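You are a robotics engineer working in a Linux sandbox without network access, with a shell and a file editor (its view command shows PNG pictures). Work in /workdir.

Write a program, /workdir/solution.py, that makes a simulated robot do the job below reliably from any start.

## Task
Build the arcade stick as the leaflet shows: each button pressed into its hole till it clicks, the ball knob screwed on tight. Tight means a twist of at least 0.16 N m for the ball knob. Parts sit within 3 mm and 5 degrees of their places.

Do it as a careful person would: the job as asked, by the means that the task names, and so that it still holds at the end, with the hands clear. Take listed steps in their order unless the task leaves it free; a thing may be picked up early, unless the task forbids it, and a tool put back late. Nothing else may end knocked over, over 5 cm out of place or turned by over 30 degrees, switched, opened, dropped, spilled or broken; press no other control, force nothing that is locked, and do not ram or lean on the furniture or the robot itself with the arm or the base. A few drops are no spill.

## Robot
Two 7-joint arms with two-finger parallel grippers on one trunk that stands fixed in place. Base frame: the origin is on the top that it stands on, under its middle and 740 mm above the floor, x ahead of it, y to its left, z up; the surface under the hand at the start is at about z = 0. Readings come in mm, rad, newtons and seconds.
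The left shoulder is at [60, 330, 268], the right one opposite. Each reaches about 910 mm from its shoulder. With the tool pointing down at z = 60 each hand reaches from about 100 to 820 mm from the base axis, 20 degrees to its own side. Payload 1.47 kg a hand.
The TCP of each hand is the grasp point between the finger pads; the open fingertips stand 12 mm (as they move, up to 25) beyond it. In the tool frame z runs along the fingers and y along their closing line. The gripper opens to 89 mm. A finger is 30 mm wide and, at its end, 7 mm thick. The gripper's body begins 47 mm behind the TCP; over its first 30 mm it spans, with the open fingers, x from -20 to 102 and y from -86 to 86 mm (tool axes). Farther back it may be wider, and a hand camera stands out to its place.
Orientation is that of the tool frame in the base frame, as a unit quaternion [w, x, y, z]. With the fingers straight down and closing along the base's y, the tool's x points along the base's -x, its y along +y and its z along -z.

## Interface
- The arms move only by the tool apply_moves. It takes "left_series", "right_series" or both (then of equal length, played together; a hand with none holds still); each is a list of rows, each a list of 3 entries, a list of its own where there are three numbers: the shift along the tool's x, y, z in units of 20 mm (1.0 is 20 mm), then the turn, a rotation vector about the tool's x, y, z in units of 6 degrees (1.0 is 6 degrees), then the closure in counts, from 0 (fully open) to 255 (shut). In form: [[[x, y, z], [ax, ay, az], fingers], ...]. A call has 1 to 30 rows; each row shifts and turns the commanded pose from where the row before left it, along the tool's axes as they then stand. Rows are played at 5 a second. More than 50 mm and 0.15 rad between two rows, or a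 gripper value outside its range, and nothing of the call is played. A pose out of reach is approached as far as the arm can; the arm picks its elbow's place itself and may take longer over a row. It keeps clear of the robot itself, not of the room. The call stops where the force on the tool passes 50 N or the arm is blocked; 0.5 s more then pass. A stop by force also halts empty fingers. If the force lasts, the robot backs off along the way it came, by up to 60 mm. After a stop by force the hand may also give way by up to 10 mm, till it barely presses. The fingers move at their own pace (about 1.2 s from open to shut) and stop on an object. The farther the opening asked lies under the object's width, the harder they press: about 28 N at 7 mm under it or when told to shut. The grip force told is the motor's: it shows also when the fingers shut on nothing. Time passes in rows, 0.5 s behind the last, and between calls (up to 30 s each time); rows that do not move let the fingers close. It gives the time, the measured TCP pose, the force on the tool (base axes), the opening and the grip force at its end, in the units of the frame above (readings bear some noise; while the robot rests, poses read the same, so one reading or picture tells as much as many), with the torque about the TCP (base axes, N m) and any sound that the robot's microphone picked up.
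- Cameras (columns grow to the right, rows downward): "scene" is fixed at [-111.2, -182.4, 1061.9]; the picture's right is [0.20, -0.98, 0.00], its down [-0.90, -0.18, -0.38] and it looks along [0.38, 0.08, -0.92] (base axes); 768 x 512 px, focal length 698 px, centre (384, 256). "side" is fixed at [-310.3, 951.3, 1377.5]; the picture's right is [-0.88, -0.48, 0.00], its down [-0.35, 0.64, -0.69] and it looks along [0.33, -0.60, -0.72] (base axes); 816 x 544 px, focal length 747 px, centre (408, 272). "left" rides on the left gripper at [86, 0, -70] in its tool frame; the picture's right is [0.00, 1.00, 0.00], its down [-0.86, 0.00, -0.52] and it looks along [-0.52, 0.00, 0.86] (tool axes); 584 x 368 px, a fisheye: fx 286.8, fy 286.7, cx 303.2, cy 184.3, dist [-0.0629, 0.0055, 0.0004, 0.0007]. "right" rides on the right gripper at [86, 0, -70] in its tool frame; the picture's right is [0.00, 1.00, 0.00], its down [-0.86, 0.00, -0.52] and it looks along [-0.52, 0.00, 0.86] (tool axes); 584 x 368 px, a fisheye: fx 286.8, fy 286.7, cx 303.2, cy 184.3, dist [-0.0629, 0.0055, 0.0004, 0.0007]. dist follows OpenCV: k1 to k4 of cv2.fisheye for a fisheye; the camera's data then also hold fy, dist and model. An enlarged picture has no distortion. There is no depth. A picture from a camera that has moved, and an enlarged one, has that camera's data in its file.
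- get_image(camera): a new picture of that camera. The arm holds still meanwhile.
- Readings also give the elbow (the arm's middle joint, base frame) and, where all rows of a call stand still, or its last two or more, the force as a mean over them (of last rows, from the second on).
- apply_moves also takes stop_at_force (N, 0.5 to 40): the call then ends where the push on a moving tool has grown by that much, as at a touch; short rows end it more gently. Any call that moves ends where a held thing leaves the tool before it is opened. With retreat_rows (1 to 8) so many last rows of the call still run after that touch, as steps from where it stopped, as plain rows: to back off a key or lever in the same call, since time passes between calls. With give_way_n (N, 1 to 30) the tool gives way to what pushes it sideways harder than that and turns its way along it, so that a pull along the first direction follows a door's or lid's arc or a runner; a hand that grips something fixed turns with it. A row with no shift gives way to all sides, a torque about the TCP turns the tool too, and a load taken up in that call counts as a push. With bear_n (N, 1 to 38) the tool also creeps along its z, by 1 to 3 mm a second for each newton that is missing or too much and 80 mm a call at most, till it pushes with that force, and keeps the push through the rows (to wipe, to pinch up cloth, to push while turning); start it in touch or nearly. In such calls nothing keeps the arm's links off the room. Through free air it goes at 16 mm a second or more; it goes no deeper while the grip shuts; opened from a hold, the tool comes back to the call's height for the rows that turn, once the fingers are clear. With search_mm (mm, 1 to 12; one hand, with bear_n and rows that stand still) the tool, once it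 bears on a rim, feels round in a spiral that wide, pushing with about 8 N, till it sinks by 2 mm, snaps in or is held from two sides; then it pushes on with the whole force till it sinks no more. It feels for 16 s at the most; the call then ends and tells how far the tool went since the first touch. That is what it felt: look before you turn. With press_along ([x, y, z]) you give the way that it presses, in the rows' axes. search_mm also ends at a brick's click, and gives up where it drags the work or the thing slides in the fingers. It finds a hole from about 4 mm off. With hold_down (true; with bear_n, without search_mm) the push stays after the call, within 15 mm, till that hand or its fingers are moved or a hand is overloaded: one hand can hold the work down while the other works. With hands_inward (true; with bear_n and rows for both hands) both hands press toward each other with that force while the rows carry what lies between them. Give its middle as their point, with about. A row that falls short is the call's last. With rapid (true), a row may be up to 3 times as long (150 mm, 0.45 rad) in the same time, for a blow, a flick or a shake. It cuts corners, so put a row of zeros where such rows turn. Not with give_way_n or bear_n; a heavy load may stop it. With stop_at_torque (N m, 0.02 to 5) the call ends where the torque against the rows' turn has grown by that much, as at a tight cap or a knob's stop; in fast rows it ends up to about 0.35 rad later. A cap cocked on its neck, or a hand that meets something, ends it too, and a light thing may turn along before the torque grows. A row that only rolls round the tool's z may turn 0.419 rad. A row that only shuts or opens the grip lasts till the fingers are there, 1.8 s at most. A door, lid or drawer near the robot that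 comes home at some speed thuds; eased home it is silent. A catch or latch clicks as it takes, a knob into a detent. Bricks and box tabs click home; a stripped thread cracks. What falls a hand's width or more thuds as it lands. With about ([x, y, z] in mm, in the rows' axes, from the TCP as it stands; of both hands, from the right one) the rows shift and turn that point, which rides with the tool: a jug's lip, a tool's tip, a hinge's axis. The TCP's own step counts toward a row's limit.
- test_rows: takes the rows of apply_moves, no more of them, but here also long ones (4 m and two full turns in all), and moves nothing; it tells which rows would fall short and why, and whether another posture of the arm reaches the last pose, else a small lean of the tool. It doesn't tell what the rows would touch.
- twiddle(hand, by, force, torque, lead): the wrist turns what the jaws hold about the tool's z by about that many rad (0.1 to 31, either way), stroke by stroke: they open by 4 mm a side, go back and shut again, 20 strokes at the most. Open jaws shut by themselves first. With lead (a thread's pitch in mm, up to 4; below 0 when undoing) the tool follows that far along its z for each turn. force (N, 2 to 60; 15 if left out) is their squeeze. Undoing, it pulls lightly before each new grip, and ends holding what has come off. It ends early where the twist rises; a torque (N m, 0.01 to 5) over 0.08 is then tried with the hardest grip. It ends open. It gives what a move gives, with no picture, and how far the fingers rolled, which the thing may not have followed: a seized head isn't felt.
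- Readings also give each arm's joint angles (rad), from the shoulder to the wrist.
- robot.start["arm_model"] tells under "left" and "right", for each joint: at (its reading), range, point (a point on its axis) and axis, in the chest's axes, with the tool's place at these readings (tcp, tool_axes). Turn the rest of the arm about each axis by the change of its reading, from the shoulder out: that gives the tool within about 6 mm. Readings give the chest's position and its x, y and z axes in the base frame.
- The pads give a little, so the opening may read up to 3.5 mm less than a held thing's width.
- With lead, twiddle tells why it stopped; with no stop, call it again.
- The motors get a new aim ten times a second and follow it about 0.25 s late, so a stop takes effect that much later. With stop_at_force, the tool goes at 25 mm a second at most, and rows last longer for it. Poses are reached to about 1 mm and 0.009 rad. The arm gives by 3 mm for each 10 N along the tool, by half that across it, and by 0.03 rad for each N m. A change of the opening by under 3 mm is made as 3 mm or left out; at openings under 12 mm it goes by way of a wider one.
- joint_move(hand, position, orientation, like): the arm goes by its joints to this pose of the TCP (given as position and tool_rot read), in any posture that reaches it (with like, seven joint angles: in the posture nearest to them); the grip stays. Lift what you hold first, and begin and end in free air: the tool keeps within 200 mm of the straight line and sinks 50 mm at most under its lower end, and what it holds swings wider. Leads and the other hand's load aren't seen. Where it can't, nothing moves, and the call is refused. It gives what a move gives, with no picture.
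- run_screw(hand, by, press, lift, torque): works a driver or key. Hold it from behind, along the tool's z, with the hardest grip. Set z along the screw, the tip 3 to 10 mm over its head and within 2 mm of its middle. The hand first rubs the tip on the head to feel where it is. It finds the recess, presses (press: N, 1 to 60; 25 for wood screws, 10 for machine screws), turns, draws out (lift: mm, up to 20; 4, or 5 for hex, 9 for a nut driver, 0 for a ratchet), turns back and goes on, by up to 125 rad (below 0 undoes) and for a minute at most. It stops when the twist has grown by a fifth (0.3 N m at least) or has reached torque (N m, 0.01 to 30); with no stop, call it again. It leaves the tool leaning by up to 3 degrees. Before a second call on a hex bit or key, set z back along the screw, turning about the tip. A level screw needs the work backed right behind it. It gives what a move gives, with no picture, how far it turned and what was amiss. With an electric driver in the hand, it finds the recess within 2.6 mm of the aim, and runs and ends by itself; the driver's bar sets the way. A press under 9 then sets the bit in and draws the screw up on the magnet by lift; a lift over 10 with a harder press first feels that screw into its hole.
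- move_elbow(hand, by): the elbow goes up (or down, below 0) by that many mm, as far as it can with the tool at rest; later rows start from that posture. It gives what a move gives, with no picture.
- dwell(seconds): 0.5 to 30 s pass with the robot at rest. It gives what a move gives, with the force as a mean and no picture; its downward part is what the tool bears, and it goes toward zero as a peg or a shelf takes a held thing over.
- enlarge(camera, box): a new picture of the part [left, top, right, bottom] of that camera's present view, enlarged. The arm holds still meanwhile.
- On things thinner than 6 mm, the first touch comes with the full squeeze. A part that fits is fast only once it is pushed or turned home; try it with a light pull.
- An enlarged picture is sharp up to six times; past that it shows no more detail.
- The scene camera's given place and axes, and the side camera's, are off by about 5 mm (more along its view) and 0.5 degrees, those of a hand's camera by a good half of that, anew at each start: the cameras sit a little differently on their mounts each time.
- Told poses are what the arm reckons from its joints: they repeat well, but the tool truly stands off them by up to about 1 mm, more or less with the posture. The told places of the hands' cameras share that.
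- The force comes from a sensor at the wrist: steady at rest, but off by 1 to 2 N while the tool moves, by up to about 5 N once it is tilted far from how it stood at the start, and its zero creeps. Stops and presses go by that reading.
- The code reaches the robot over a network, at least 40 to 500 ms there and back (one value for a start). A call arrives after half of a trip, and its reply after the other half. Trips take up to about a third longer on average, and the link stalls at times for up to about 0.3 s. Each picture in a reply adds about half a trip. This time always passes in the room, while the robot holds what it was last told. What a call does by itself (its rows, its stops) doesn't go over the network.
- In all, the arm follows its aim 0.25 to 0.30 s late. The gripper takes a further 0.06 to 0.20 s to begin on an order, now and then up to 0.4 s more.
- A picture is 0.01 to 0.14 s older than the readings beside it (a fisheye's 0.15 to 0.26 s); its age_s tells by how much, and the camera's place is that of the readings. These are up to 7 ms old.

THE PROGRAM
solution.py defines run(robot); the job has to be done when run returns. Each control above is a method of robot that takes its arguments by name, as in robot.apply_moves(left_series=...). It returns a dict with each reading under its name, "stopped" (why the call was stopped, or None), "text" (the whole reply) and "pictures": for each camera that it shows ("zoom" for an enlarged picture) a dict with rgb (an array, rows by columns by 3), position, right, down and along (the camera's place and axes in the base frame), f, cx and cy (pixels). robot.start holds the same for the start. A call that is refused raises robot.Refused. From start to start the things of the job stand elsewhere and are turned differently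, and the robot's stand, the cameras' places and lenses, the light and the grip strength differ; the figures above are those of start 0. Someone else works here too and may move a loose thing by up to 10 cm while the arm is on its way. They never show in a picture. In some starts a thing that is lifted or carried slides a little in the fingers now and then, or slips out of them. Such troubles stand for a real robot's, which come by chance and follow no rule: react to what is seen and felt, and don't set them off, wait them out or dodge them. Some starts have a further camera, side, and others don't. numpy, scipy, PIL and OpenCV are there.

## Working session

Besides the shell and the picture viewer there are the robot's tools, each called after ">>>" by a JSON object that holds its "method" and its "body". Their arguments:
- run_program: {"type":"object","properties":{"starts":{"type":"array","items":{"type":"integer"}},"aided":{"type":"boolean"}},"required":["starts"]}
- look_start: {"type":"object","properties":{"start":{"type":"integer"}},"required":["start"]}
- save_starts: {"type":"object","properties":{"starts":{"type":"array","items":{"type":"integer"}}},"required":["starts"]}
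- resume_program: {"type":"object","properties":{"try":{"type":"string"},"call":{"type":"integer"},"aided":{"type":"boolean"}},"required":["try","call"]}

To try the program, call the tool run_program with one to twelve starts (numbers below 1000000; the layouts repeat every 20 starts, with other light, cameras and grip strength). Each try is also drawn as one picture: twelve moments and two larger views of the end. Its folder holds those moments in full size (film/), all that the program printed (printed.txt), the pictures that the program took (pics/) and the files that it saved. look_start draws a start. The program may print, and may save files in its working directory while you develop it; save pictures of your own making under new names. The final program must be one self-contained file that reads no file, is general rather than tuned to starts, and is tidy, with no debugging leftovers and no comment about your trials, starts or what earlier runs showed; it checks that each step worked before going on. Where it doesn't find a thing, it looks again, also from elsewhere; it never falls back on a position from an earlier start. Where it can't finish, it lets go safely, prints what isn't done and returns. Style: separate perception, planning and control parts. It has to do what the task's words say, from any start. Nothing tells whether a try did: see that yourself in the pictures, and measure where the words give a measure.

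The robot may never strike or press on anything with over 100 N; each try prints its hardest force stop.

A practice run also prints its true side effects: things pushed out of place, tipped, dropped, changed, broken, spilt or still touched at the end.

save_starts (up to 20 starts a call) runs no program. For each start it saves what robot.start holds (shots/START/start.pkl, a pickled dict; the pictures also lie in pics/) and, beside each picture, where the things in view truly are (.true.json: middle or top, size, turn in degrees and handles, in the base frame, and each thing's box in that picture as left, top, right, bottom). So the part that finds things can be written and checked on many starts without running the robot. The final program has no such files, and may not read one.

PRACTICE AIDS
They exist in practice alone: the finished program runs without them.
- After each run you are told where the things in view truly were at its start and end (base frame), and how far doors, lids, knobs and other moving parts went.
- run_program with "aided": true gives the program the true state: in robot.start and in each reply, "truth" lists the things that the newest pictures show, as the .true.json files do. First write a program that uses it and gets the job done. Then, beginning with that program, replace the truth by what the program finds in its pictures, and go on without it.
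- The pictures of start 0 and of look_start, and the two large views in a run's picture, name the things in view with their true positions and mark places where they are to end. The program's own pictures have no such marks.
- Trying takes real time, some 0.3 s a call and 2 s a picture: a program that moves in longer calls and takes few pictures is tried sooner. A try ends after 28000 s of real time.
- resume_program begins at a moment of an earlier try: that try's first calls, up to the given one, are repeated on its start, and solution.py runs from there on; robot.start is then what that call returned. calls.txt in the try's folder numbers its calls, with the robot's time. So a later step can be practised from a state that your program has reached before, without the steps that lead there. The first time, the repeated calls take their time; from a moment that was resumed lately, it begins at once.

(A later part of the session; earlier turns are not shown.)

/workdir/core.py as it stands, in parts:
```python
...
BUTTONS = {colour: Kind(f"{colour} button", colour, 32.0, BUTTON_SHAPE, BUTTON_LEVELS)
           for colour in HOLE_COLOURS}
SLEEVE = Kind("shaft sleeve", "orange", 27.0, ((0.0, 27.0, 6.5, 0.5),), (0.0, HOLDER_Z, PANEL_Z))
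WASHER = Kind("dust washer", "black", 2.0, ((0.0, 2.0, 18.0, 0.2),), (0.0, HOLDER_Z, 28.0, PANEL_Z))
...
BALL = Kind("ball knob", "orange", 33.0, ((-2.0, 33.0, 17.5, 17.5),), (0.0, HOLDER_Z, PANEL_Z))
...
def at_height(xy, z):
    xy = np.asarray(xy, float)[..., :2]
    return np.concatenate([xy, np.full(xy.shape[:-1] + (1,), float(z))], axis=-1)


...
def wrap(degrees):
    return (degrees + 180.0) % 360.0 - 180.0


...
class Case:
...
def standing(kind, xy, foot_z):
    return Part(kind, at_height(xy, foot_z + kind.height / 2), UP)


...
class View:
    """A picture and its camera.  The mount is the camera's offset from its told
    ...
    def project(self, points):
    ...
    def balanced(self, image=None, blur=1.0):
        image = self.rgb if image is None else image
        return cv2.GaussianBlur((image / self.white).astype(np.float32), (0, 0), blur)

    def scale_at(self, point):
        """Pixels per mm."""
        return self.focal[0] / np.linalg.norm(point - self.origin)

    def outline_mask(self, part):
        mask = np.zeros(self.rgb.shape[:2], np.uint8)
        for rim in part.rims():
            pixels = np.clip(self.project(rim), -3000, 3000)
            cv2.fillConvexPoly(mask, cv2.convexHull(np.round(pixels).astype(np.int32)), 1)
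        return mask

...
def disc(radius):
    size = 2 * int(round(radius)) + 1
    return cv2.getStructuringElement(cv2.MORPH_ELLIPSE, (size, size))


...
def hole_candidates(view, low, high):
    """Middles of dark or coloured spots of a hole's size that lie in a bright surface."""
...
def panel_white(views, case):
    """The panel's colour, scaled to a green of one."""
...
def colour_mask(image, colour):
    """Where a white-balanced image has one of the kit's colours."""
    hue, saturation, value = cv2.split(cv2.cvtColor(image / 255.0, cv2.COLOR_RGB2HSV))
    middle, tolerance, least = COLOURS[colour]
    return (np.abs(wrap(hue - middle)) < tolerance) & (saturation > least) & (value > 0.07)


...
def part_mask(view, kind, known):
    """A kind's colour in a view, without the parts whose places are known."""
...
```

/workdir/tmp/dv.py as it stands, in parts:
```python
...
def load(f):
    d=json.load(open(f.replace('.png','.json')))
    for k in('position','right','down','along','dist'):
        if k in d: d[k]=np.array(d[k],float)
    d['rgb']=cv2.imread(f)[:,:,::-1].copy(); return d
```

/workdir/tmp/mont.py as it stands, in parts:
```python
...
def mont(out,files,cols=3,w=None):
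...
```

```bash
cd /workdir && cat src/40_arm.py tmp/dev.py tmp/e4.py tmp/t1.py
```

```text
# =============================================================================
# Control
# =============================================================================

class Arm:
    """One arm with its gripper and camera.  It follows the commanded pose, since
    every row is a step from it."""

    GAPS = (0.0, 7.9, 18.7, 36.7, 54.0, 72.0, FULL_GAP)
    COUNTS = (252, 230, 200, 150, 100, 50, 0)
    SHUT = 255
    GIVE = np.array([0.15, 0.15, 0.3])      # mm per newton, tool axes

    def __init__(self, robot, side):
        self.robot = robot
        self.side = side
        self.reply = robot.start
        self.lens = {key: value for key, value in robot.start["pictures"][side].items() if key != "rgb"}
        self.picture_size = np.array(robot.start["pictures"][side]["rgb"].shape[1::-1])
        self.mount = np.zeros(6)
        self.white = np.ones(3)
        self.aim = self.pose
        self.counts = 0 if self.gap > FULL_GAP - 3 else self.SHUT

    # ---- readings

    def reading(self, name):
        return np.asarray(self.reply[f"{self.side}_{name}"], float)

    @property
    def pose(self):
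        return Pose(self.reading("position"),
                    Rotation.from_quat(np.roll(self.reading("tool_rot"), -1)).as_matrix())

    @property
    def gap(self):
        return float(self.reading("finger_gap"))

    @property
    def force(self):
        return self.reading("mean force" if f"{self.side}_mean force" in self.reply else "force")

    # ---- motion

    def _wrist_angle(self, pose):
        """The heading counted from the arm's bearing; the wrist's end stop is at 0 and 360."""
        return (heading_and_lean(pose.axes)[0] - self._bearing(pose.position)) % 360.0

    def _bearing(self, position):
        return bearing(position[:2] - SHOULDERS[self.side])

    def _rows(self, poses, step, turn_step=0.13):
        """Rows through the poses in straight lines, turning the way the wrist has room."""
        rows, here = [], self.aim
        joint = np.degrees(self.reading("joint angles")[6]) * (1 if self.side == "left" else -1)
        wrist = 180.0 + joint + wrap(self._wrist_angle(here) - 180.0 - joint)
        for goal in poses:
            heading, lean = heading_and_lean(here.axes)
            goal_heading, goal_lean = heading_and_lean(goal.axes)
            swept = wrap(self._bearing(goal.position) - self._bearing(here.position))
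            change = wrap(goal_heading - heading)
            if not -30.0 < wrist + change - swept < 390.0:
                change = self._wrist_angle(goal) - wrist + swept
            wrist += change - swept
            turning = np.hypot(np.radians(change), np.linalg.norm(goal_lean - lean))
            shift = goal.position - here.position
            count = int(np.ceil(max(np.linalg.norm(shift) / step, turning / turn_step, 1e-6)))
            for share in np.arange(1, count + 1) / count:
                axes = yaw(heading + share * change) @ turn(lean + share * (goal_lean - lean)) @ FINGERS_DOWN
                rows.append(self._row(here.axes.T @ shift / count, turn_vector(here.axes.T @ axes)))
                here = Pose(here.position + shift / count, axes)
        return rows

    def _row(self, shift=np.zeros(3), rotation=np.zeros(3)):
        return [(shift / 20.0).tolist(), (np.degrees(rotation) / 6.0).tolist(), int(self.counts)]

    def _take(self, reply):
        self.reply = reply
        self.fell_short = "out of reach" in reply["text"]
        return reply

    def _play(self, rows, **options):
        return self._take(self.robot.apply_moves(**{f"{self.side}_series": rows}, **options))

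    def _adopt_pose(self, share=1.0):
        """Brings the commanded pose into line with the readings, wholly or in part."""
        pose = self.pose
        told = pose.position - pose.axes @ (self.GIVE * (pose.axes.T @ self.force))
        self.aim = Pose(self.aim.position + share * (told - self.aim.position),
                        turn(share * turn_vector(pose.axes @ self.aim.axes.T)) @ self.aim.axes)

    def move(self, *poses, step=35.0, rest=2, **options):
        """Moves through the poses.  Returns whether it got to the last one."""
        rows = self._rows(poses, step) + [self._row()] * rest
        for first in range(0, len(rows), 30):
            reply = self._play(rows[first:first + 30], **options)
            if reply["stopped"] or self.fell_short:
                self._adopt_pose()
                return False
        self.aim = poses[-1]
        if np.linalg.norm(self.force) < 2.5:
            self._adopt_pose(0.4)
        return True

    def can_reach(self, *poses):
        rows = self._rows(poses, 150.0, 0.6)[:30]
        return "fall short" not in self.robot.test_rows(**{f"{self.side}_series": rows})["text"]

    def set_gap(self, gap):
        """Sets the opening that goes with the next rows."""
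        self.counts = int(round(np.interp(gap, self.GAPS, self.COUNTS))) if gap > 0 else self.SHUT

    def fingers(self, gap):
        self.set_gap(gap)
        self._play([self._row()])

    # ---- camera

    def camera_at(self, pose):
        """The hand camera as it would stand with the tool at a pose."""
        pitch = np.radians(CAMERA_PITCH)
        right, along = np.array([0.0, 1.0, 0.0]), np.array([-np.sin(pitch), 0.0, np.cos(pitch)])
        return View({**self.lens, "position": pose.to_base(CAMERA_PLACE), "right": pose.axes @ right,
                     "down": pose.axes @ np.cross(along, right), "along": pose.axes @ along}, self.mount)

    def look(self):
        return View(self.robot.get_image(camera=self.side)["pictures"][self.side], self.mount, self.white)

    def zoom(self, middle, radius):
        """An enlarged picture of a ball of space."""
        camera = self.camera_at(self.pose)
        half = camera.focal[0] * np.arcsin(min(0.8, radius / np.linalg.norm(middle - camera.origin)))
        half = float(np.clip(half, 24.0, self.picture_size[1] / 2 - 1))
        centre = np.clip(camera.project(middle), half, self.picture_size - half)
        box = [int(value) for value in (*(centre - half), *(centre + half))]
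        picture = self.robot.enlarge(camera=self.side, box=box)["pictures"]["zoom"]
        return View(picture, self.mount, self.white)
import pickle as _pk
_LOG=open('log.txt','w')
def log(*a):
    print(*[np.round(x,2).tolist() if isinstance(x,np.ndarray) else (round(x,2) if isinstance(x,float) else x) for x in a],file=_LOG,flush=True)
def st(a,tag=''):
    r=a.reply
    extra=[l[:230] for l in r['text'].split('\n') if not l.startswith(('left_','right_','chest','time','left joints allow','right joints allow'))]
    log(r['time'],tag,'aim',a.aim.position,'at',a.pose.position,'F',a.force,'T',a.reading('torque'),'gap',a.gap,extra)
def tr(robot,side,name):
    return [(t['centre'],t['tilt'],t['foot_top_z'],t['yaw']) for t in robot.get_image(camera=side)['truth'] if name in t['name']]
def run(robot):
    import pickle, time
    arms={s:Arm(robot,s) for s in('left','right')}
    T=robot.start['truth']; saved={'truth':T,'views':[]}
    def keep(tag,v,a,**k): saved['views'].append(dict(tag=tag,pic=v.picture,side=a.side,pose=(a.pose.position,a.pose.axes),gap=a.gap,**k)); return v
    out={'left':1,'right':-1}
    case=None
    for s,a in arms.items():
        a.move(Pose(np.array([330,out[s]*max(200,out[s]*a.pose.position[1]),300.]),a.aim.axes),looking_at(np.array([280,out[s]*200,0.]),400,INWARD[s]))
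        v=keep('survey',a.look(),a); c=find_case(v); print(s,c,a.reply['stopped'],a.fell_short); case=case or c
    for s,a in arms.items():
        o=arms['right' if s=='left' else 'left']
        o.move(Pose(np.array([320,out[o.side]*430,260.]),tool_axes(INWARD[o.side])))
        pics=[]
        for p in calibration_poses(s,case):
            ok=a.move(p); 
            if not ok: print('short',a.reply['text'][-400:])
            pics.append(keep('calib',a.zoom(case.to_base(HOLES.mean(0)),80),a).picture)
        t=time.time(); a.mount,c,e=calibrate(pics,case); print(s,a.mount[:3].round(2),np.degrees(a.mount[3:]).round(2),c,round(e,3),round(time.time()-t,1))
        saved[s]=a.mount; saved['case'+s]=(c.middle,c.heading)
        a.move(looking_at(c.to_base([0,out[s]*270],0),300,INWARD[s])); 
        r=robot.get_image(camera=s); keep('holder',View(r['pictures'][s]),a,truth=r['truth'])
        for t in r['truth']:
            if any(k in t['name'] for k in('button','knob','washer','shaft')) and (t['centre'][1]-c.middle[1])*out[s]>0:
                P=np.array(t['centre'])
                ok=a.move(Pose(at_height(P,130),tool_axes(INWARD[s])))
                if not ok: print('short',t['name'],P,a.pose.position)
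                keep('part',a.zoom(P,40),a,truth=t)
        a.move(Pose(c.to_base(SHAFT,130),tool_axes(INWARD[s]))); keep('shaft',a.zoom(c.to_base(SHAFT,60),48),a)
    r=a.can_reach(Pose(np.array([215,-309,130.]),tool_axes(180)),Pose(np.array([215,-309,46.]),tool_axes(180))); print(r)
    r=a.can_reach(Pose(np.array([215,-309,130.]),tool_axes(180,-5)),Pose(np.array([215,-309,46.]),tool_axes(180,-5))); print(r)
    pickle.dump(saved,open('saved.pkl','wb'))
import sys,pickle,glob,time; sys.path[:0]=['/workdir/tmp','/workdir']
from core import *
KINDS={**{k.name.replace(' button',' arcade button'):k for k in BUTTONS.values()},'shaft sleeve':SLEEVE,'dust washer':WASHER,'ball knob':BALL}
for f in sorted(glob.glob('/workdir/runs/007_*/saved.pkl')):
    d=pickle.load(open(f,'rb'))
    for s in('left','right'):
        c=Case(*d['case'+s]); VS=[v for v in d['views'] if v['side']==s]
        w=panel_white([View(v['pic'],d[s]) for v in VS if v['tag']=='calib'],c)
        hv=[View(v['pic'],d[s],w) for v in VS if v['tag']=='holder'][0]
        sv=[View(v['pic'],d[s],w) for v in VS if v['tag']=='survey'][0]
        fc=find_case(sv); t=time.time()
        print(s,w.round(2),fc and (fc.middle-c.middle).round(1),{k.name[:5]:[p[:2].round().astype(int).tolist() for p in spot_parts(hv,k,c)] for k in KINDS.values()},round(time.time()-t,1))
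        out=[]
        for v in VS:
            V=View(v['pic'],d[s],w)
            if v['tag']=='part':
                t=v['truth']; k=KINDS[t['name']]; t0=time.time()
                p=locate_part([hv,V],k,np.array(t['centre'])+[3,3,3])
                out.append(f"{k.name[:5]} "+('None' if p is None else f"{(p.middle-t['centre']).round(1)} {p.tilt:.0f} "+('' if k is WASHER else f"{outline_misfit([outline_rays(V,k,p.middle)],p):.2f}"))+f' {time.time()-t0:.1f}s')
            if v['tag']=='shaft':
                r=refine_case(V,c,range(8)); out.append(f'case {r and (r.to_base(SHAFT)-c.to_base(SHAFT)).round(1)}')
        print('    ',' | '.join(out))
```

```bash
cd /workdir; cat tmp/mont.py tmp/show4.py; python3 - <<'P'
import pickle
d=pickle.load(open('runs/007_start0/saved.pkl','rb'))
for t in d['truth']: print(t)
print([ (v['tag'],v['side']) for v in d['views']])
P
```

```text
import sys,cv2,numpy as np
def mont(out,files,cols=3,w=None):
    ims=[cv2.imread(f) if isinstance(f,str) else f for f in files]
    if w: ims=[cv2.resize(i,(w,int(i.shape[0]*w/i.shape[1])),interpolation=cv2.INTER_AREA if w<i.shape[1] else cv2.INTER_CUBIC) for i in ims]
    H=max(i.shape[0] for i in ims); W=max(i.shape[1] for i in ims)
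    rows=(len(ims)+cols-1)//cols
    M=np.zeros((rows*H,cols*W,3),np.uint8)
    for k,i in enumerate(ims):
        M[k//cols*H:k//cols*H+i.shape[0],k%cols*W:k%cols*W+i.shape[1]]=i
    cv2.imwrite(out,M)
if __name__=='__main__':
    mont(sys.argv[1],sys.argv[4:],int(sys.argv[2]),int(sys.argv[3]) or None)
import sys,pickle; sys.path[:0]=['/workdir/tmp','/workdir']
from mont import *
ims=[]
for s in sys.argv[3:]:
    d=pickle.load(open(f'/workdir/runs/{s}/saved.pkl','rb'))
    ims+=[v['pic']['rgb'][:,:,::-1].copy() for v in d['views'] if v['tag'] in sys.argv[1].split(',')]
c=int(sys.argv[2]); mont('/workdir/tmp/m1.png',ims,c,1500//c)
{'name': 'shaft sleeve', 'centre': [337.0, 196.0, 33.0], 'size': [14.0, 13.0, 27.0], 'yaw': -90.0, 'tilt': 0, 'foot_top_z': [20.0, 47.0]}
{'name': 'dust washer', 'centre': [337.0, 132.0, 29.0], 'size': [38.0, 36.0, 2.0], 'yaw': -90.0, 'tilt': 0, 'foot_top_z': [28.0, 30.0]}
{'name': 'green arcade button', 'centre': [215.0, 191.0, 20.0], 'size': [33.0, 33.0, 32.0], 'yaw': -90.0, 'tilt': 0, 'foot_top_z': [4.0, 36.0]}
{'name': 'red arcade button', 'centre': [215.0, 129.0, 20.0], 'size': [33.0, 33.0, 32.0], 'yaw': -90.0, 'tilt': 0, 'foot_top_z': [4.0, 36.0]}
{'name': 'yellow arcade button', 'centre': [238.0, 247.0, 16.0], 'size': [33.0, 33.0, 32.0], 'yaw': -34.0, 'tilt': 0, 'foot_top_z': [0.0, 32.0]}
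{'name': 'blue arcade button', 'centre': [273.0, 129.0, 20.0], 'size': [33.0, 33.0, 32.0], 'yaw': -90.0, 'tilt': 0, 'foot_top_z': [4.0, 36.0]}
{'name': 'yellow arcade button', 'centre': [215.0, -309.0, 20.0], 'size': [33.0, 33.0, 32.0], 'yaw': -90.0, 'tilt': 0, 'foot_top_z': [4.0, 36.0]}
{'name': 'blue arcade button', 'centre': [284.0, -464.0, 16.0], 'size': [33.0, 33.0, 32.0], 'yaw': 23.0, 'tilt': 0, 'foot_top_z': [0.0, 32.0]}
{'name': 'red arcade button', 'centre': [273.0, -309.0, 20.0], 'size': [33.0, 33.0, 32.0], 'yaw': -90.0, 'tilt': 0, 'foot_top_z': [4.0, 36.0]}
{'name': 'green arcade button', 'centre': [226.0, -421.0, 16.0], 'size': [33.0, 33.0, 32.0], 'yaw': 84.0, 'tilt': 0, 'foot_top_z': [0.0, 32.0]}
{'name': 'ball knob', 'centre': [337.0, -340.0, 37.0], 'size': [35.0, 35.0, 33.0], 'yaw': -90.0, 'tilt': 0, 'foot_top_z': [20.0, 53.0]}
{'name': 'arcade stick leaflet', 'centre': [517.0, -357.0, 133.0], 'size': [420.0, 193.0, 265.0], 'yaw': -91.0, 'tilt': 0, 'foot_top_z': [0.0, 265.0]}
{'name': 'teal t-shirt', 'centre': [530.0, 34.0, 46.0], 'corners': [[485.0, 151.0, 10.0], [443.0, -52.0, 68.0], [626.0, -68.0, 15.0], [611.0, 129.0, 5.0]], 'top_z': 141.0, 'own_corners': [[629.0, -9.0, 2.0], [597.0, 10.0, 2.0], [627.0, 73.0, 31.0], [626.0, 60.0, 4.0]], 'lies_open': 0.13, 'neck': [472.0, 55.0, 79.0]}
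{'name': 'sleeve holder', 'centre': [277.0, 160.0, 16.0], 'size': [130.0, 190.0, 32.0], 'yaw': -90.0, 'tilt': 0, 'foot_top_z': [0.0, 32.0]}
{'name': 'ball holder', 'centre': [277.0, -340.0, 14.0], 'size': [130.0, 190.0, 27.0], 'yaw': -90.0, 'tilt': 0, 'foot_top_z': [0.0, 27.0]}
{'name': 'arcade stick case', 'centre': [282.0, -90.0, 45.0], 'size': [300.0, 210.0, 89.0], 'yaw': -90.0, 'tilt': 0, 'foot_top_z': [0.0, 89.0]}
[('survey', 'left'), ('survey', 'right'), ('calib', 'left'), ('calib', 'left'), ('calib', 'left'), ('calib', 'left'), ('calib', 'left'), ('calib', 'left'), ('holder', 'left'), ('part', 'left'), ('part', 'left'), ('part', 'left'), ('part', 'left'), ('part', 'left'), ('part', 'left'), ('shaft', 'left'), ('calib', 'right'), ('calib', 'right'), ('calib', 'right'), ('calib', 'right'), ('calib', 'right'), ('calib', 'right'), ('holder', 'right'), ('part', 'right'), ('part', 'right'), ('part', 'right'), ('part', 'right'), ('part', 'right'), ('shaft', 'right')]
```

View /workdir/start0/pics/000_scene.png

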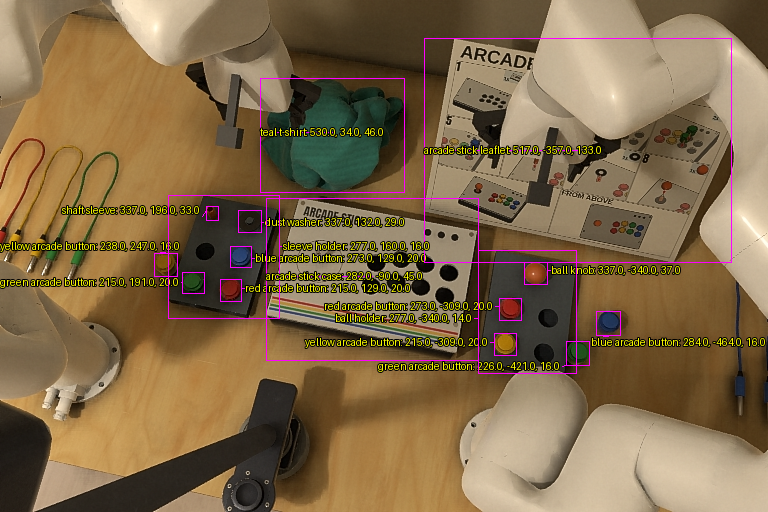

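```bash
cd /workdir && cat > tmp/t2.py <<'P'
import sys,pickle,glob,time; sys.path[:0]=['/workdir/tmp','/workdir']
from core import *
from mont import mont
KINDS={**{k.name.replace(' button',' arcade button'):k for k in BUTTONS.values()},'shaft sleeve':SLEEVE,'dust washer':WASHER,'ball knob':BALL}
ims=[]
for f in sorted(glob.glob('/workdir/runs/007_*/saved.pkl'))[int(sys.argv[1]):int(sys.argv[2])]:
    d=pickle.load(open(f,'rb'))
    for s in('left','right'):
        c=Case(*d['case'+s]); VS=[v for v in d['views'] if v['side']==s]
        w=panel_white([View(v['pic'],d[s]) for v in VS if v['tag']=='calib'],c)
        for v in VS:
            V=View(v['pic'],d[s],w)
            if v['tag']=='part':
                t=v['truth']; k=KINDS[t['name']]
                im=V.rgb[:,:,::-1].copy()
                p=standing(k,t['centre'],t['foot_top_z'][0])
                cs,_=cv2.findContours(V.outline_mask(p),cv2.RETR_EXTERNAL,cv2.CHAIN_APPROX_NONE); cv2.drawContours(im,cs,-1,(255,255,255),1)
                if k is not WASHER:
                    cs,_=cv2.findContours(part_mask(V,k,[]),cv2.RETR_EXTERNAL,cv2.CHAIN_APPROX_NONE); cv2.drawContours(im,cs,-1,(255,0,255),1)
                ims.append(im[100:484,100:484])
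mont('/workdir/tmp/m1.png',ims,4,384)
P
python3 tmp/t2.py 0 1
```

```text
(no output)
```

View /workdir/tmp/m1.png

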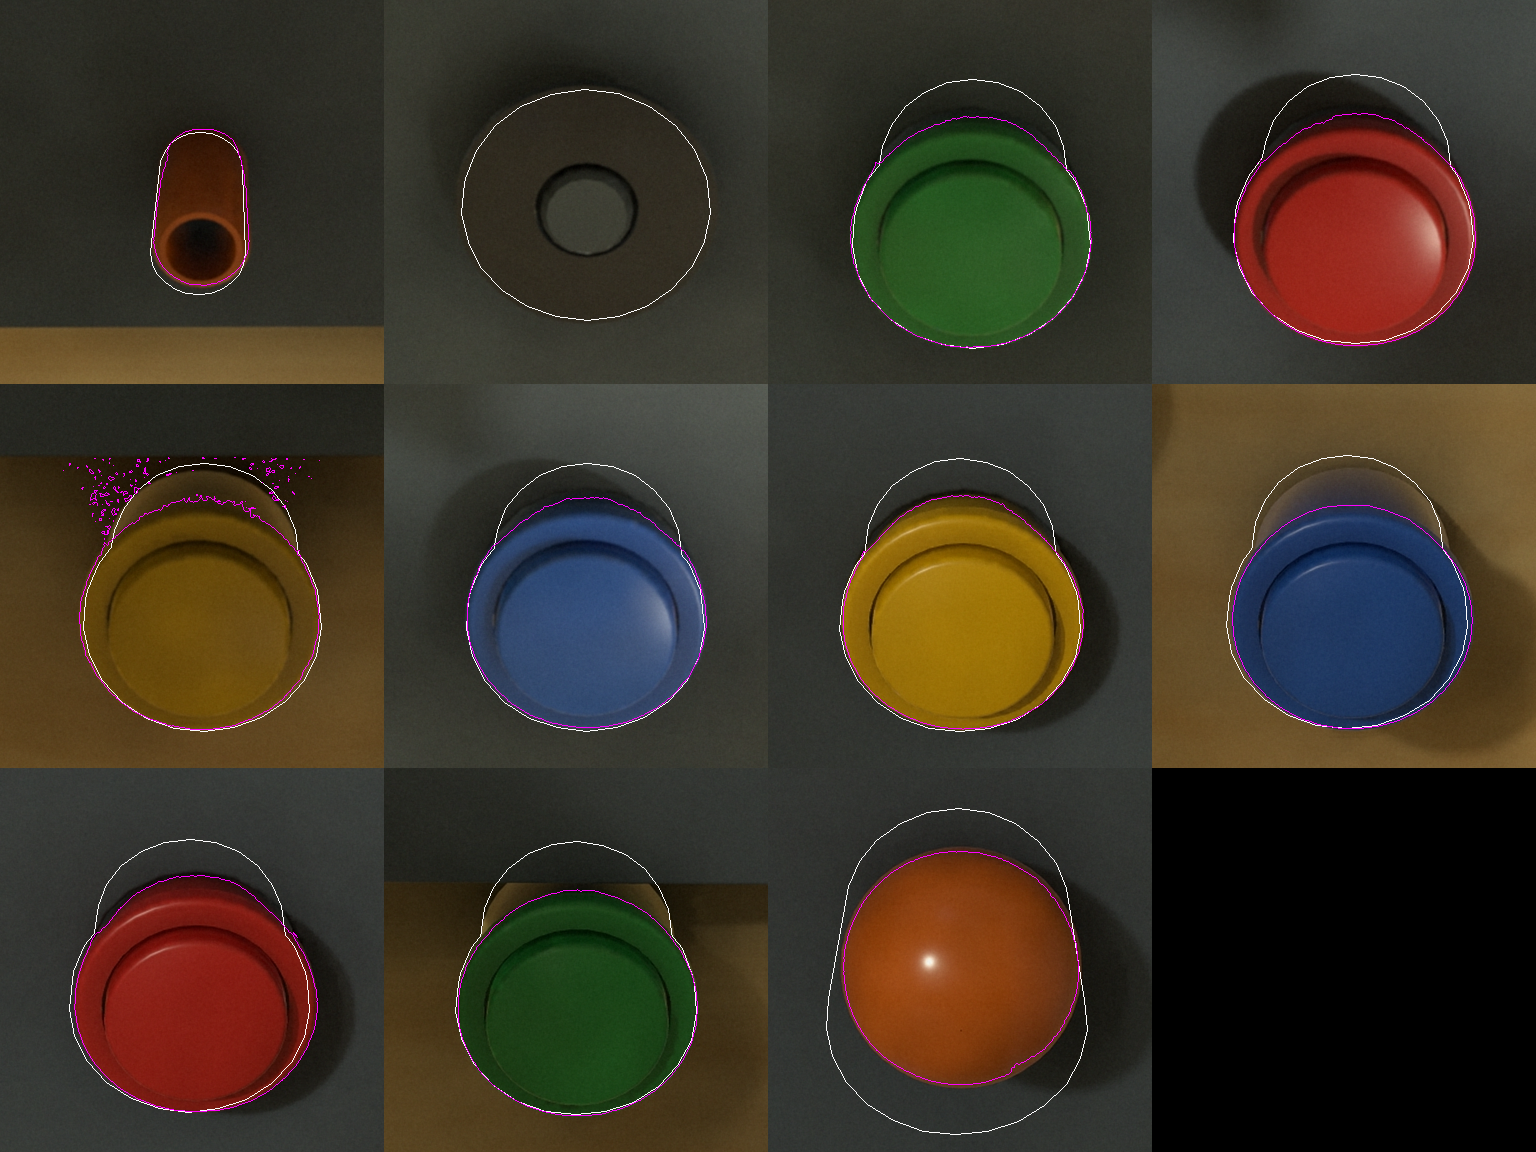

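```bash
cd /workdir && cat > tmp/t3.py <<'P'
import sys,pickle,glob,time; sys.path[:0]=['/workdir/tmp','/workdir']
from core import *
from mont import mont
ims=[]
for f in sorted(glob.glob('/workdir/runs/007_*/saved.pkl')):
    d=pickle.load(open(f,'rb'))
    for s in('left','right'):
        c=Case(*d['case'+s]); VS=[v for v in d['views'] if v['side']==s]
        w=panel_white([View(v['pic'],d[s]) for v in VS if v['tag']=='calib'],c)
        for v in VS:
            V=View(v['pic'],d[s],w)
            if v['tag']==sys.argv[1]:
                im=V.rgb[:,:,::-1].copy()
                im[colour_mask(V.balanced(),'yellow')]=(255,0,255)
                for p in hole_candidates(V,np.array([50.0, -650.0]), np.array([700.0, 650.0])):
                    cv2.circle(im,tuple(V.project(at_height(p,52)).round().astype(int).tolist()),2,(0,255,0),-1)
                ims.append(im)
mont('/workdir/tmp/m1.png',ims,2,700)
P
python3 tmp/t3.py holder; cp tmp/m1.png tmp/m2.png; python3 tmp/t3.py survey
```

```text
(no output)
```

View /workdir/tmp/m2.png

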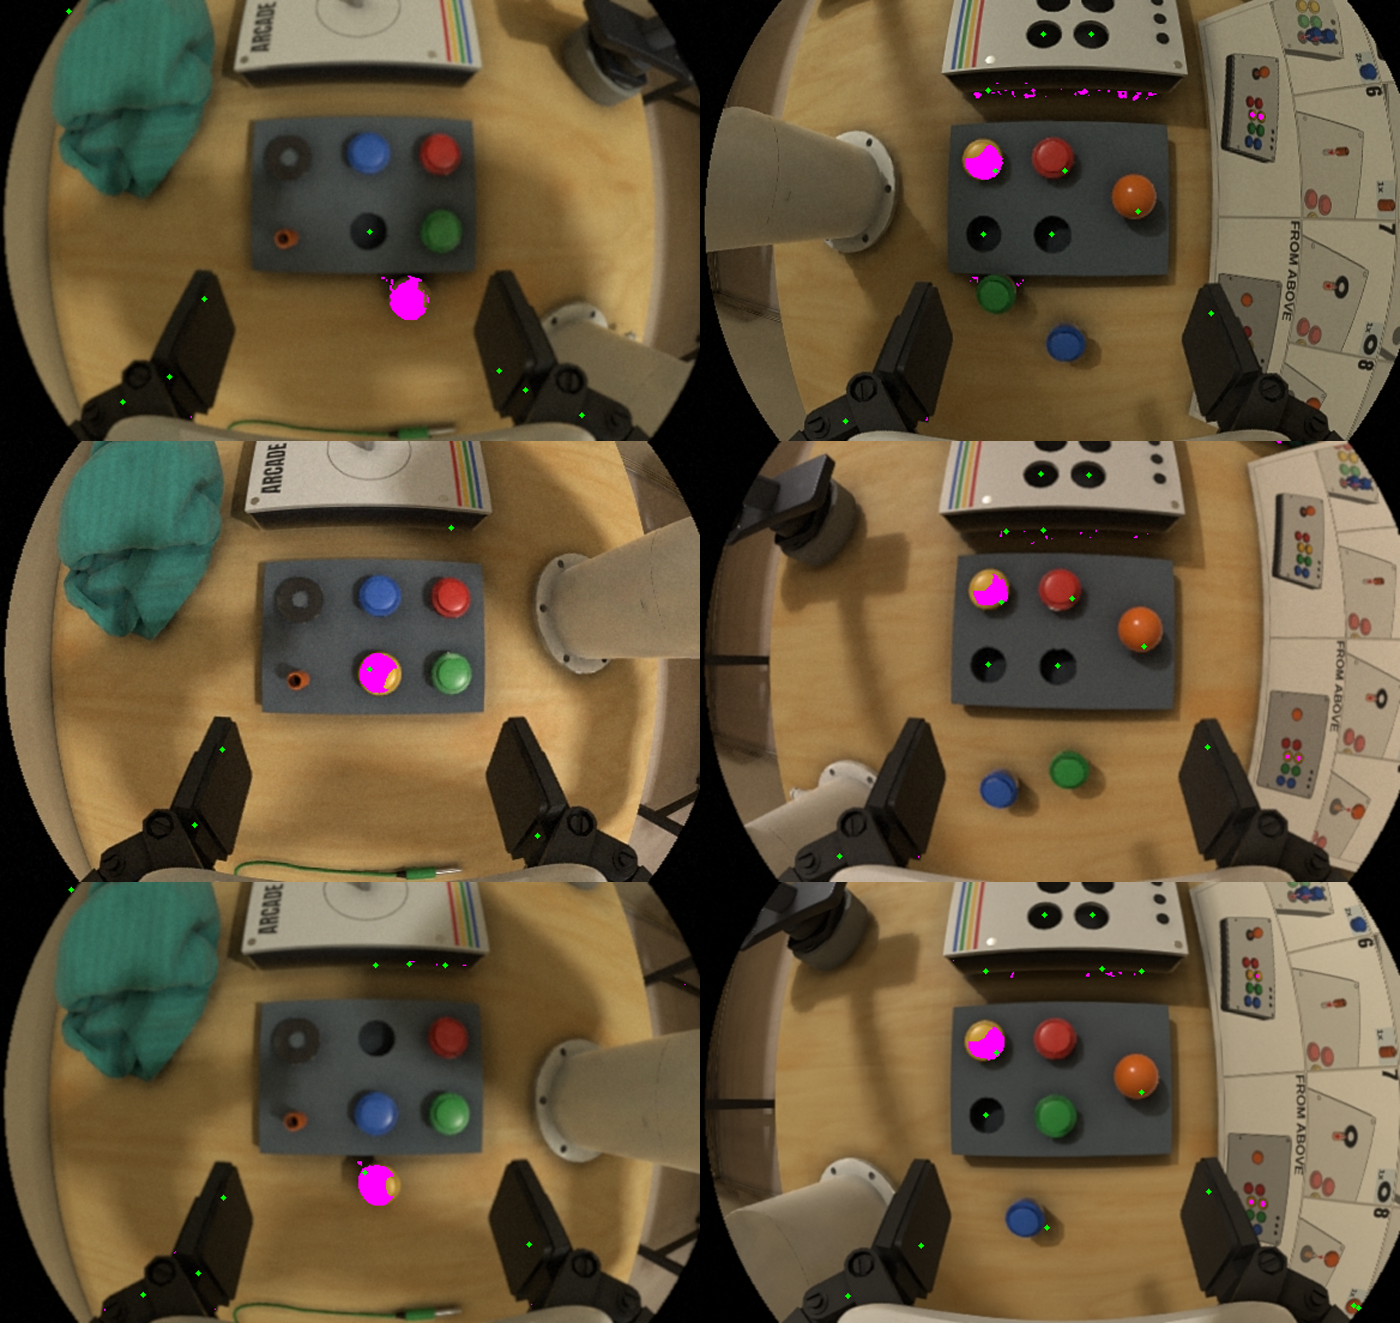

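View /workdir/tmp/m1.png

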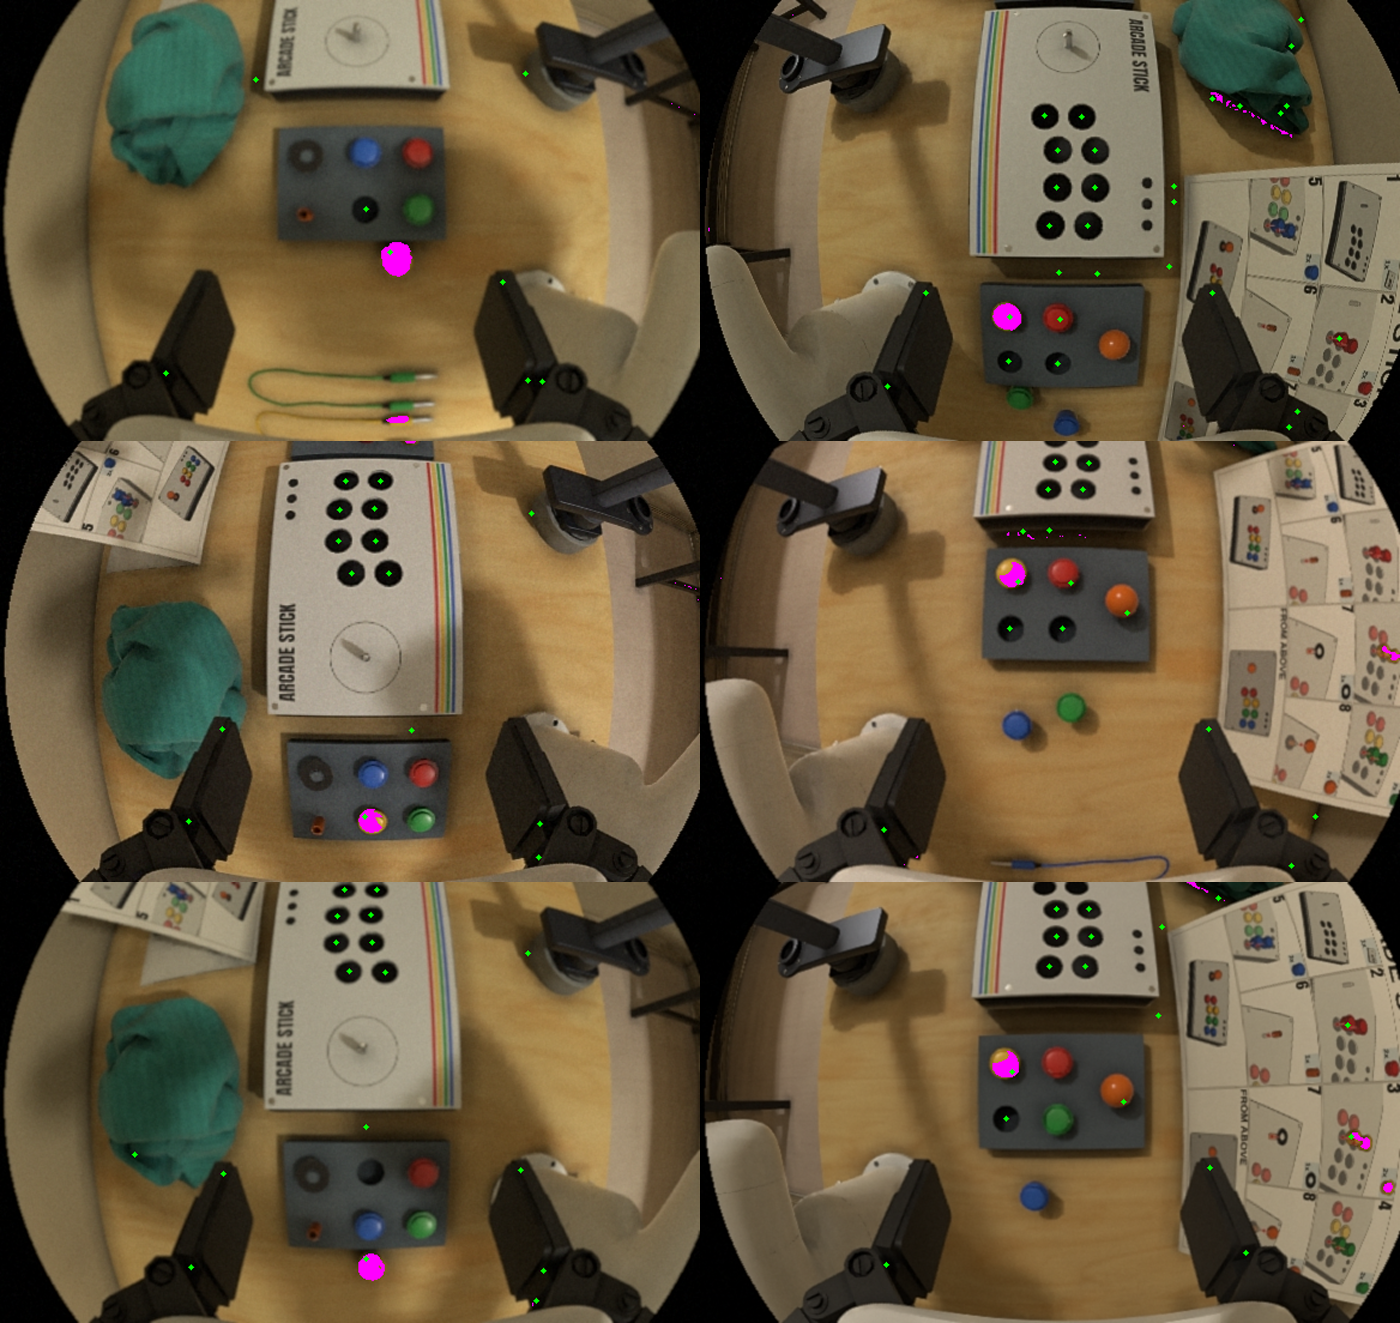

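```bash
cd /workdir && ls runs/007_start0 runs/007_start0/pics | head -30; cat runs/007_start0/pics/$(ls runs/007_start0/pics | grep zoom | grep json | head -1); echo; head -c 600 runs/007_start0/calls.txt; cat > tmp/t4.py <<'P'
import sys,pickle,glob,time; sys.path[:0]=['/workdir/tmp','/workdir']
from core import *
import matplotlib; matplotlib.use('Agg'); import matplotlib.pyplot as plt
fig,ax=plt.subplots(2,3,figsize=(15,9)); ax=ax.T.ravel(); n=0
for f in sorted(glob.glob('/workdir/runs/007_*/saved.pkl')):
    d=pickle.load(open(f,'rb'))
    for s in('left','right'):
        c=Case(*d['case'+s]); VS=[v for v in d['views'] if v['side']==s]
        w=panel_white([View(v['pic'],d[s]) for v in VS if v['tag']=='calib'],c)
        for v in VS:
            V=View(v['pic'],d[s],w)
            if v['tag'] not in('holder','part'): continue
            hsv=cv2.cvtColor(V.balanced()/255,cv2.COLOR_RGB2HSV); anym=np.zeros(hsv.shape[:2],bool)
            for t in d['truth']:
                for key,col,k in(('yellow','y',BUTTONS['red']),('ball kn','r',BALL),('shaft','m',SLEEVE),('red','k',BUTTONS['red'])):
                    if key in t['name']:
                        P=np.array(t['centre']); P[2]=t['foot_top_z'][1]-(17 if k is BALL else 8 if k is SLEEVE else 2)
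                        m=np.zeros(hsv.shape[:2],np.uint8); px=V.project(P)
                        if np.abs(px).max()>2000: continue
                        cv2.circle(m,tuple(px.astype(int).tolist()),int((4 if k is SLEEVE else 13)*V.scale_at(P)),1,-1)
                        q=hsv[m>0]; q=q[np.random.permutation(len(q))[:400]]; ax[n].plot(wrap(q[:,0]),q[:,1],col+'.',ms=2,zorder=3)
                        anym|=cv2.dilate(m,disc(10*V.scale_at(P)))>0
            q=hsv[~anym&(hsv[...,2]>.07)]; q=q[np.random.permutation(len(q))[:3000]]; ax[n].plot(wrap(q[:,0]),q[:,1],'c.',ms=1)
        ax[n].set_xlim(-10,65); ax[n].set_ylim(.1,1); ax[n].grid(); n+=1
plt.tight_layout(); plt.savefig('/workdir/tmp/m1.png',dpi=90)
P
python3 tmp/t4.py
```

```text
runs/007_start0:
calls.txt
film
film.png
pics
printed.txt
saved.pkl
solution.py

runs/007_start0/pics:
000_left.json
000_left.png
000_right.json
000_right.png
000_scene.json
000_scene.png
000_side.json
000_side.png
002_left.json
002_left.png
005_right.json
005_right.png
009_zoom.json
009_zoom.png
011_zoom.json
011_zoom.png
014_zoom.json
014_zoom.png
016_zoom.json
016_zoom.png
{"position": [203.5, -148.0, 257.0], "right": [-0.0008, 1.0, -0.0038], "down": [0.8578, 0.0026, 0.514], "along": [0.514, -0.0028, -0.8578], "f": 662.2, "cx": 290.8, "cy": 416.4, "age_s": 0.171}
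1 4.5 s apply_moves
2 4.8 s get_image
3 9.3 s apply_moves
4 9.5 s get_image
5 12.2 s apply_moves
6 15.9 s apply_moves
7 16.2 s enlarge
8 20.1 s apply_moves
9 20.4 s enlarge
10 24.3 s apply_moves
11 24.5 s enlarge
12 28.4 s apply_moves
13 28.7 s enlarge
14 30.8 s apply_moves
15 31.1 s enlarge
16 33.4 s apply_moves
17 33.6 s enlarge
18 37.4 s apply_moves
19 37.6 s get_image
20 39.9 s apply_moves
21 40.2 s enlarge
22 41.9 s apply_moves
23 42.1 s enlarge
24 44.2 s apply_moves
25 44.5 s enlarge
26 46.2 s apply_moves
27 46.5 s enlarge
28 48.6 s apply_moves
29 48.8 s enlarge
30 50.9 s apply_moves
31 Traceback (most recent call last):
  File "/workdir/tmp/t4.py", line 3, in <module>
    import matplotlib; matplotlib.use('Agg'); import matplotlib.pyplot as plt
    ^^^^^^^^^^^^^^^^^
ModuleNotFoundError: No module named 'matplotlib'
```

```bash
cd /workdir && python3 - <<'P'
s=open('tmp/t4.py').read()
s=s.replace("import matplotlib; matplotlib.use('Agg'); import matplotlib.pyplot as plt\nfig,ax=plt.subplots(2,3,figsize=(15,9)); ax=ax.T.ravel(); n=0","from plot import Plot,save\nax=[Plot(-10,65,.1,1,5,.1) for _ in range(6)]; n=0")
s=s.replace("ax[n].plot(wrap(q[:,0]),q[:,1],col+'.',ms=2,zorder=3)","ax[n].dots(wrap(q[:,0]),q[:,1],col)").replace("ax[n].plot(wrap(q[:,0]),q[:,1],'c.',ms=1)","ax[n].dots(wrap(q[:,0]),q[:,1],'c',under=True)")
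s=s.replace("ax[n].set_xlim(-10,65); ax[n].set_ylim(.1,1); ax[n].grid(); n+=1","n+=1").replace("plt.tight_layout(); plt.savefig('/workdir/tmp/m1.png',dpi=90)","save(ax,3)")
open('tmp/t4.py','w').write(s)
open('tmp/plot.py','w').write('''import cv2,numpy as np
from mont import mont
C={'y':(0,160,220),'r':(0,0,255),'m':(255,0,255),'k':(0,0,0),'c':(220,200,0),'g':(0,160,0),'b':(255,0,0)}
class Plot:
    def __init__(s,x0,x1,y0,y1,dx,dy,W=500,H=420):
        s.b=(x0,x1,y0,y1); s.W,s.H=W,H; s.im=np.full((H,W,3),255,np.uint8); s.used=np.zeros((H,W),bool)
        for x in np.arange(x0,x1,dx):
            u,_=s.uv(x,y0); s.im[:,int(u)]=225; cv2.putText(s.im,f'{x:g}',(int(u),H-3),0,.33,(0,0,0))
        for y in np.arange(y0,y1,dy):
            _,v=s.uv(x0,y); s.im[int(min(v,H-1))]=225; cv2.putText(s.im,f'{y:.2g}',(2,int(v)),0,.33,(0,0,0))
    def uv(s,x,y): return (x-s.b[0])/(s.b[1]-s.b[0])*s.W,(s.b[3]-y)/(s.b[3]-s.b[2])*s.H
    def dots(s,x,y,c,under=False):
        u,v=s.uv(np.asarray(x),np.asarray(y)); k=(u>=0)&(u<s.W-1)&(v>=0)&(v<s.H-1); u,v=u[k].astype(int),v[k].astype(int)
        if under: k=~s.used[v,u]; u,v=u[k],v[k]
        else: s.used[v,u]=True
        s.im[v,u]=C[c]
def save(ax,cols): mont('/workdir/tmp/m1.png',[a.im for a in ax],cols)
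''')
P
python3 tmp/t4.py
```

```text
(no output)
```

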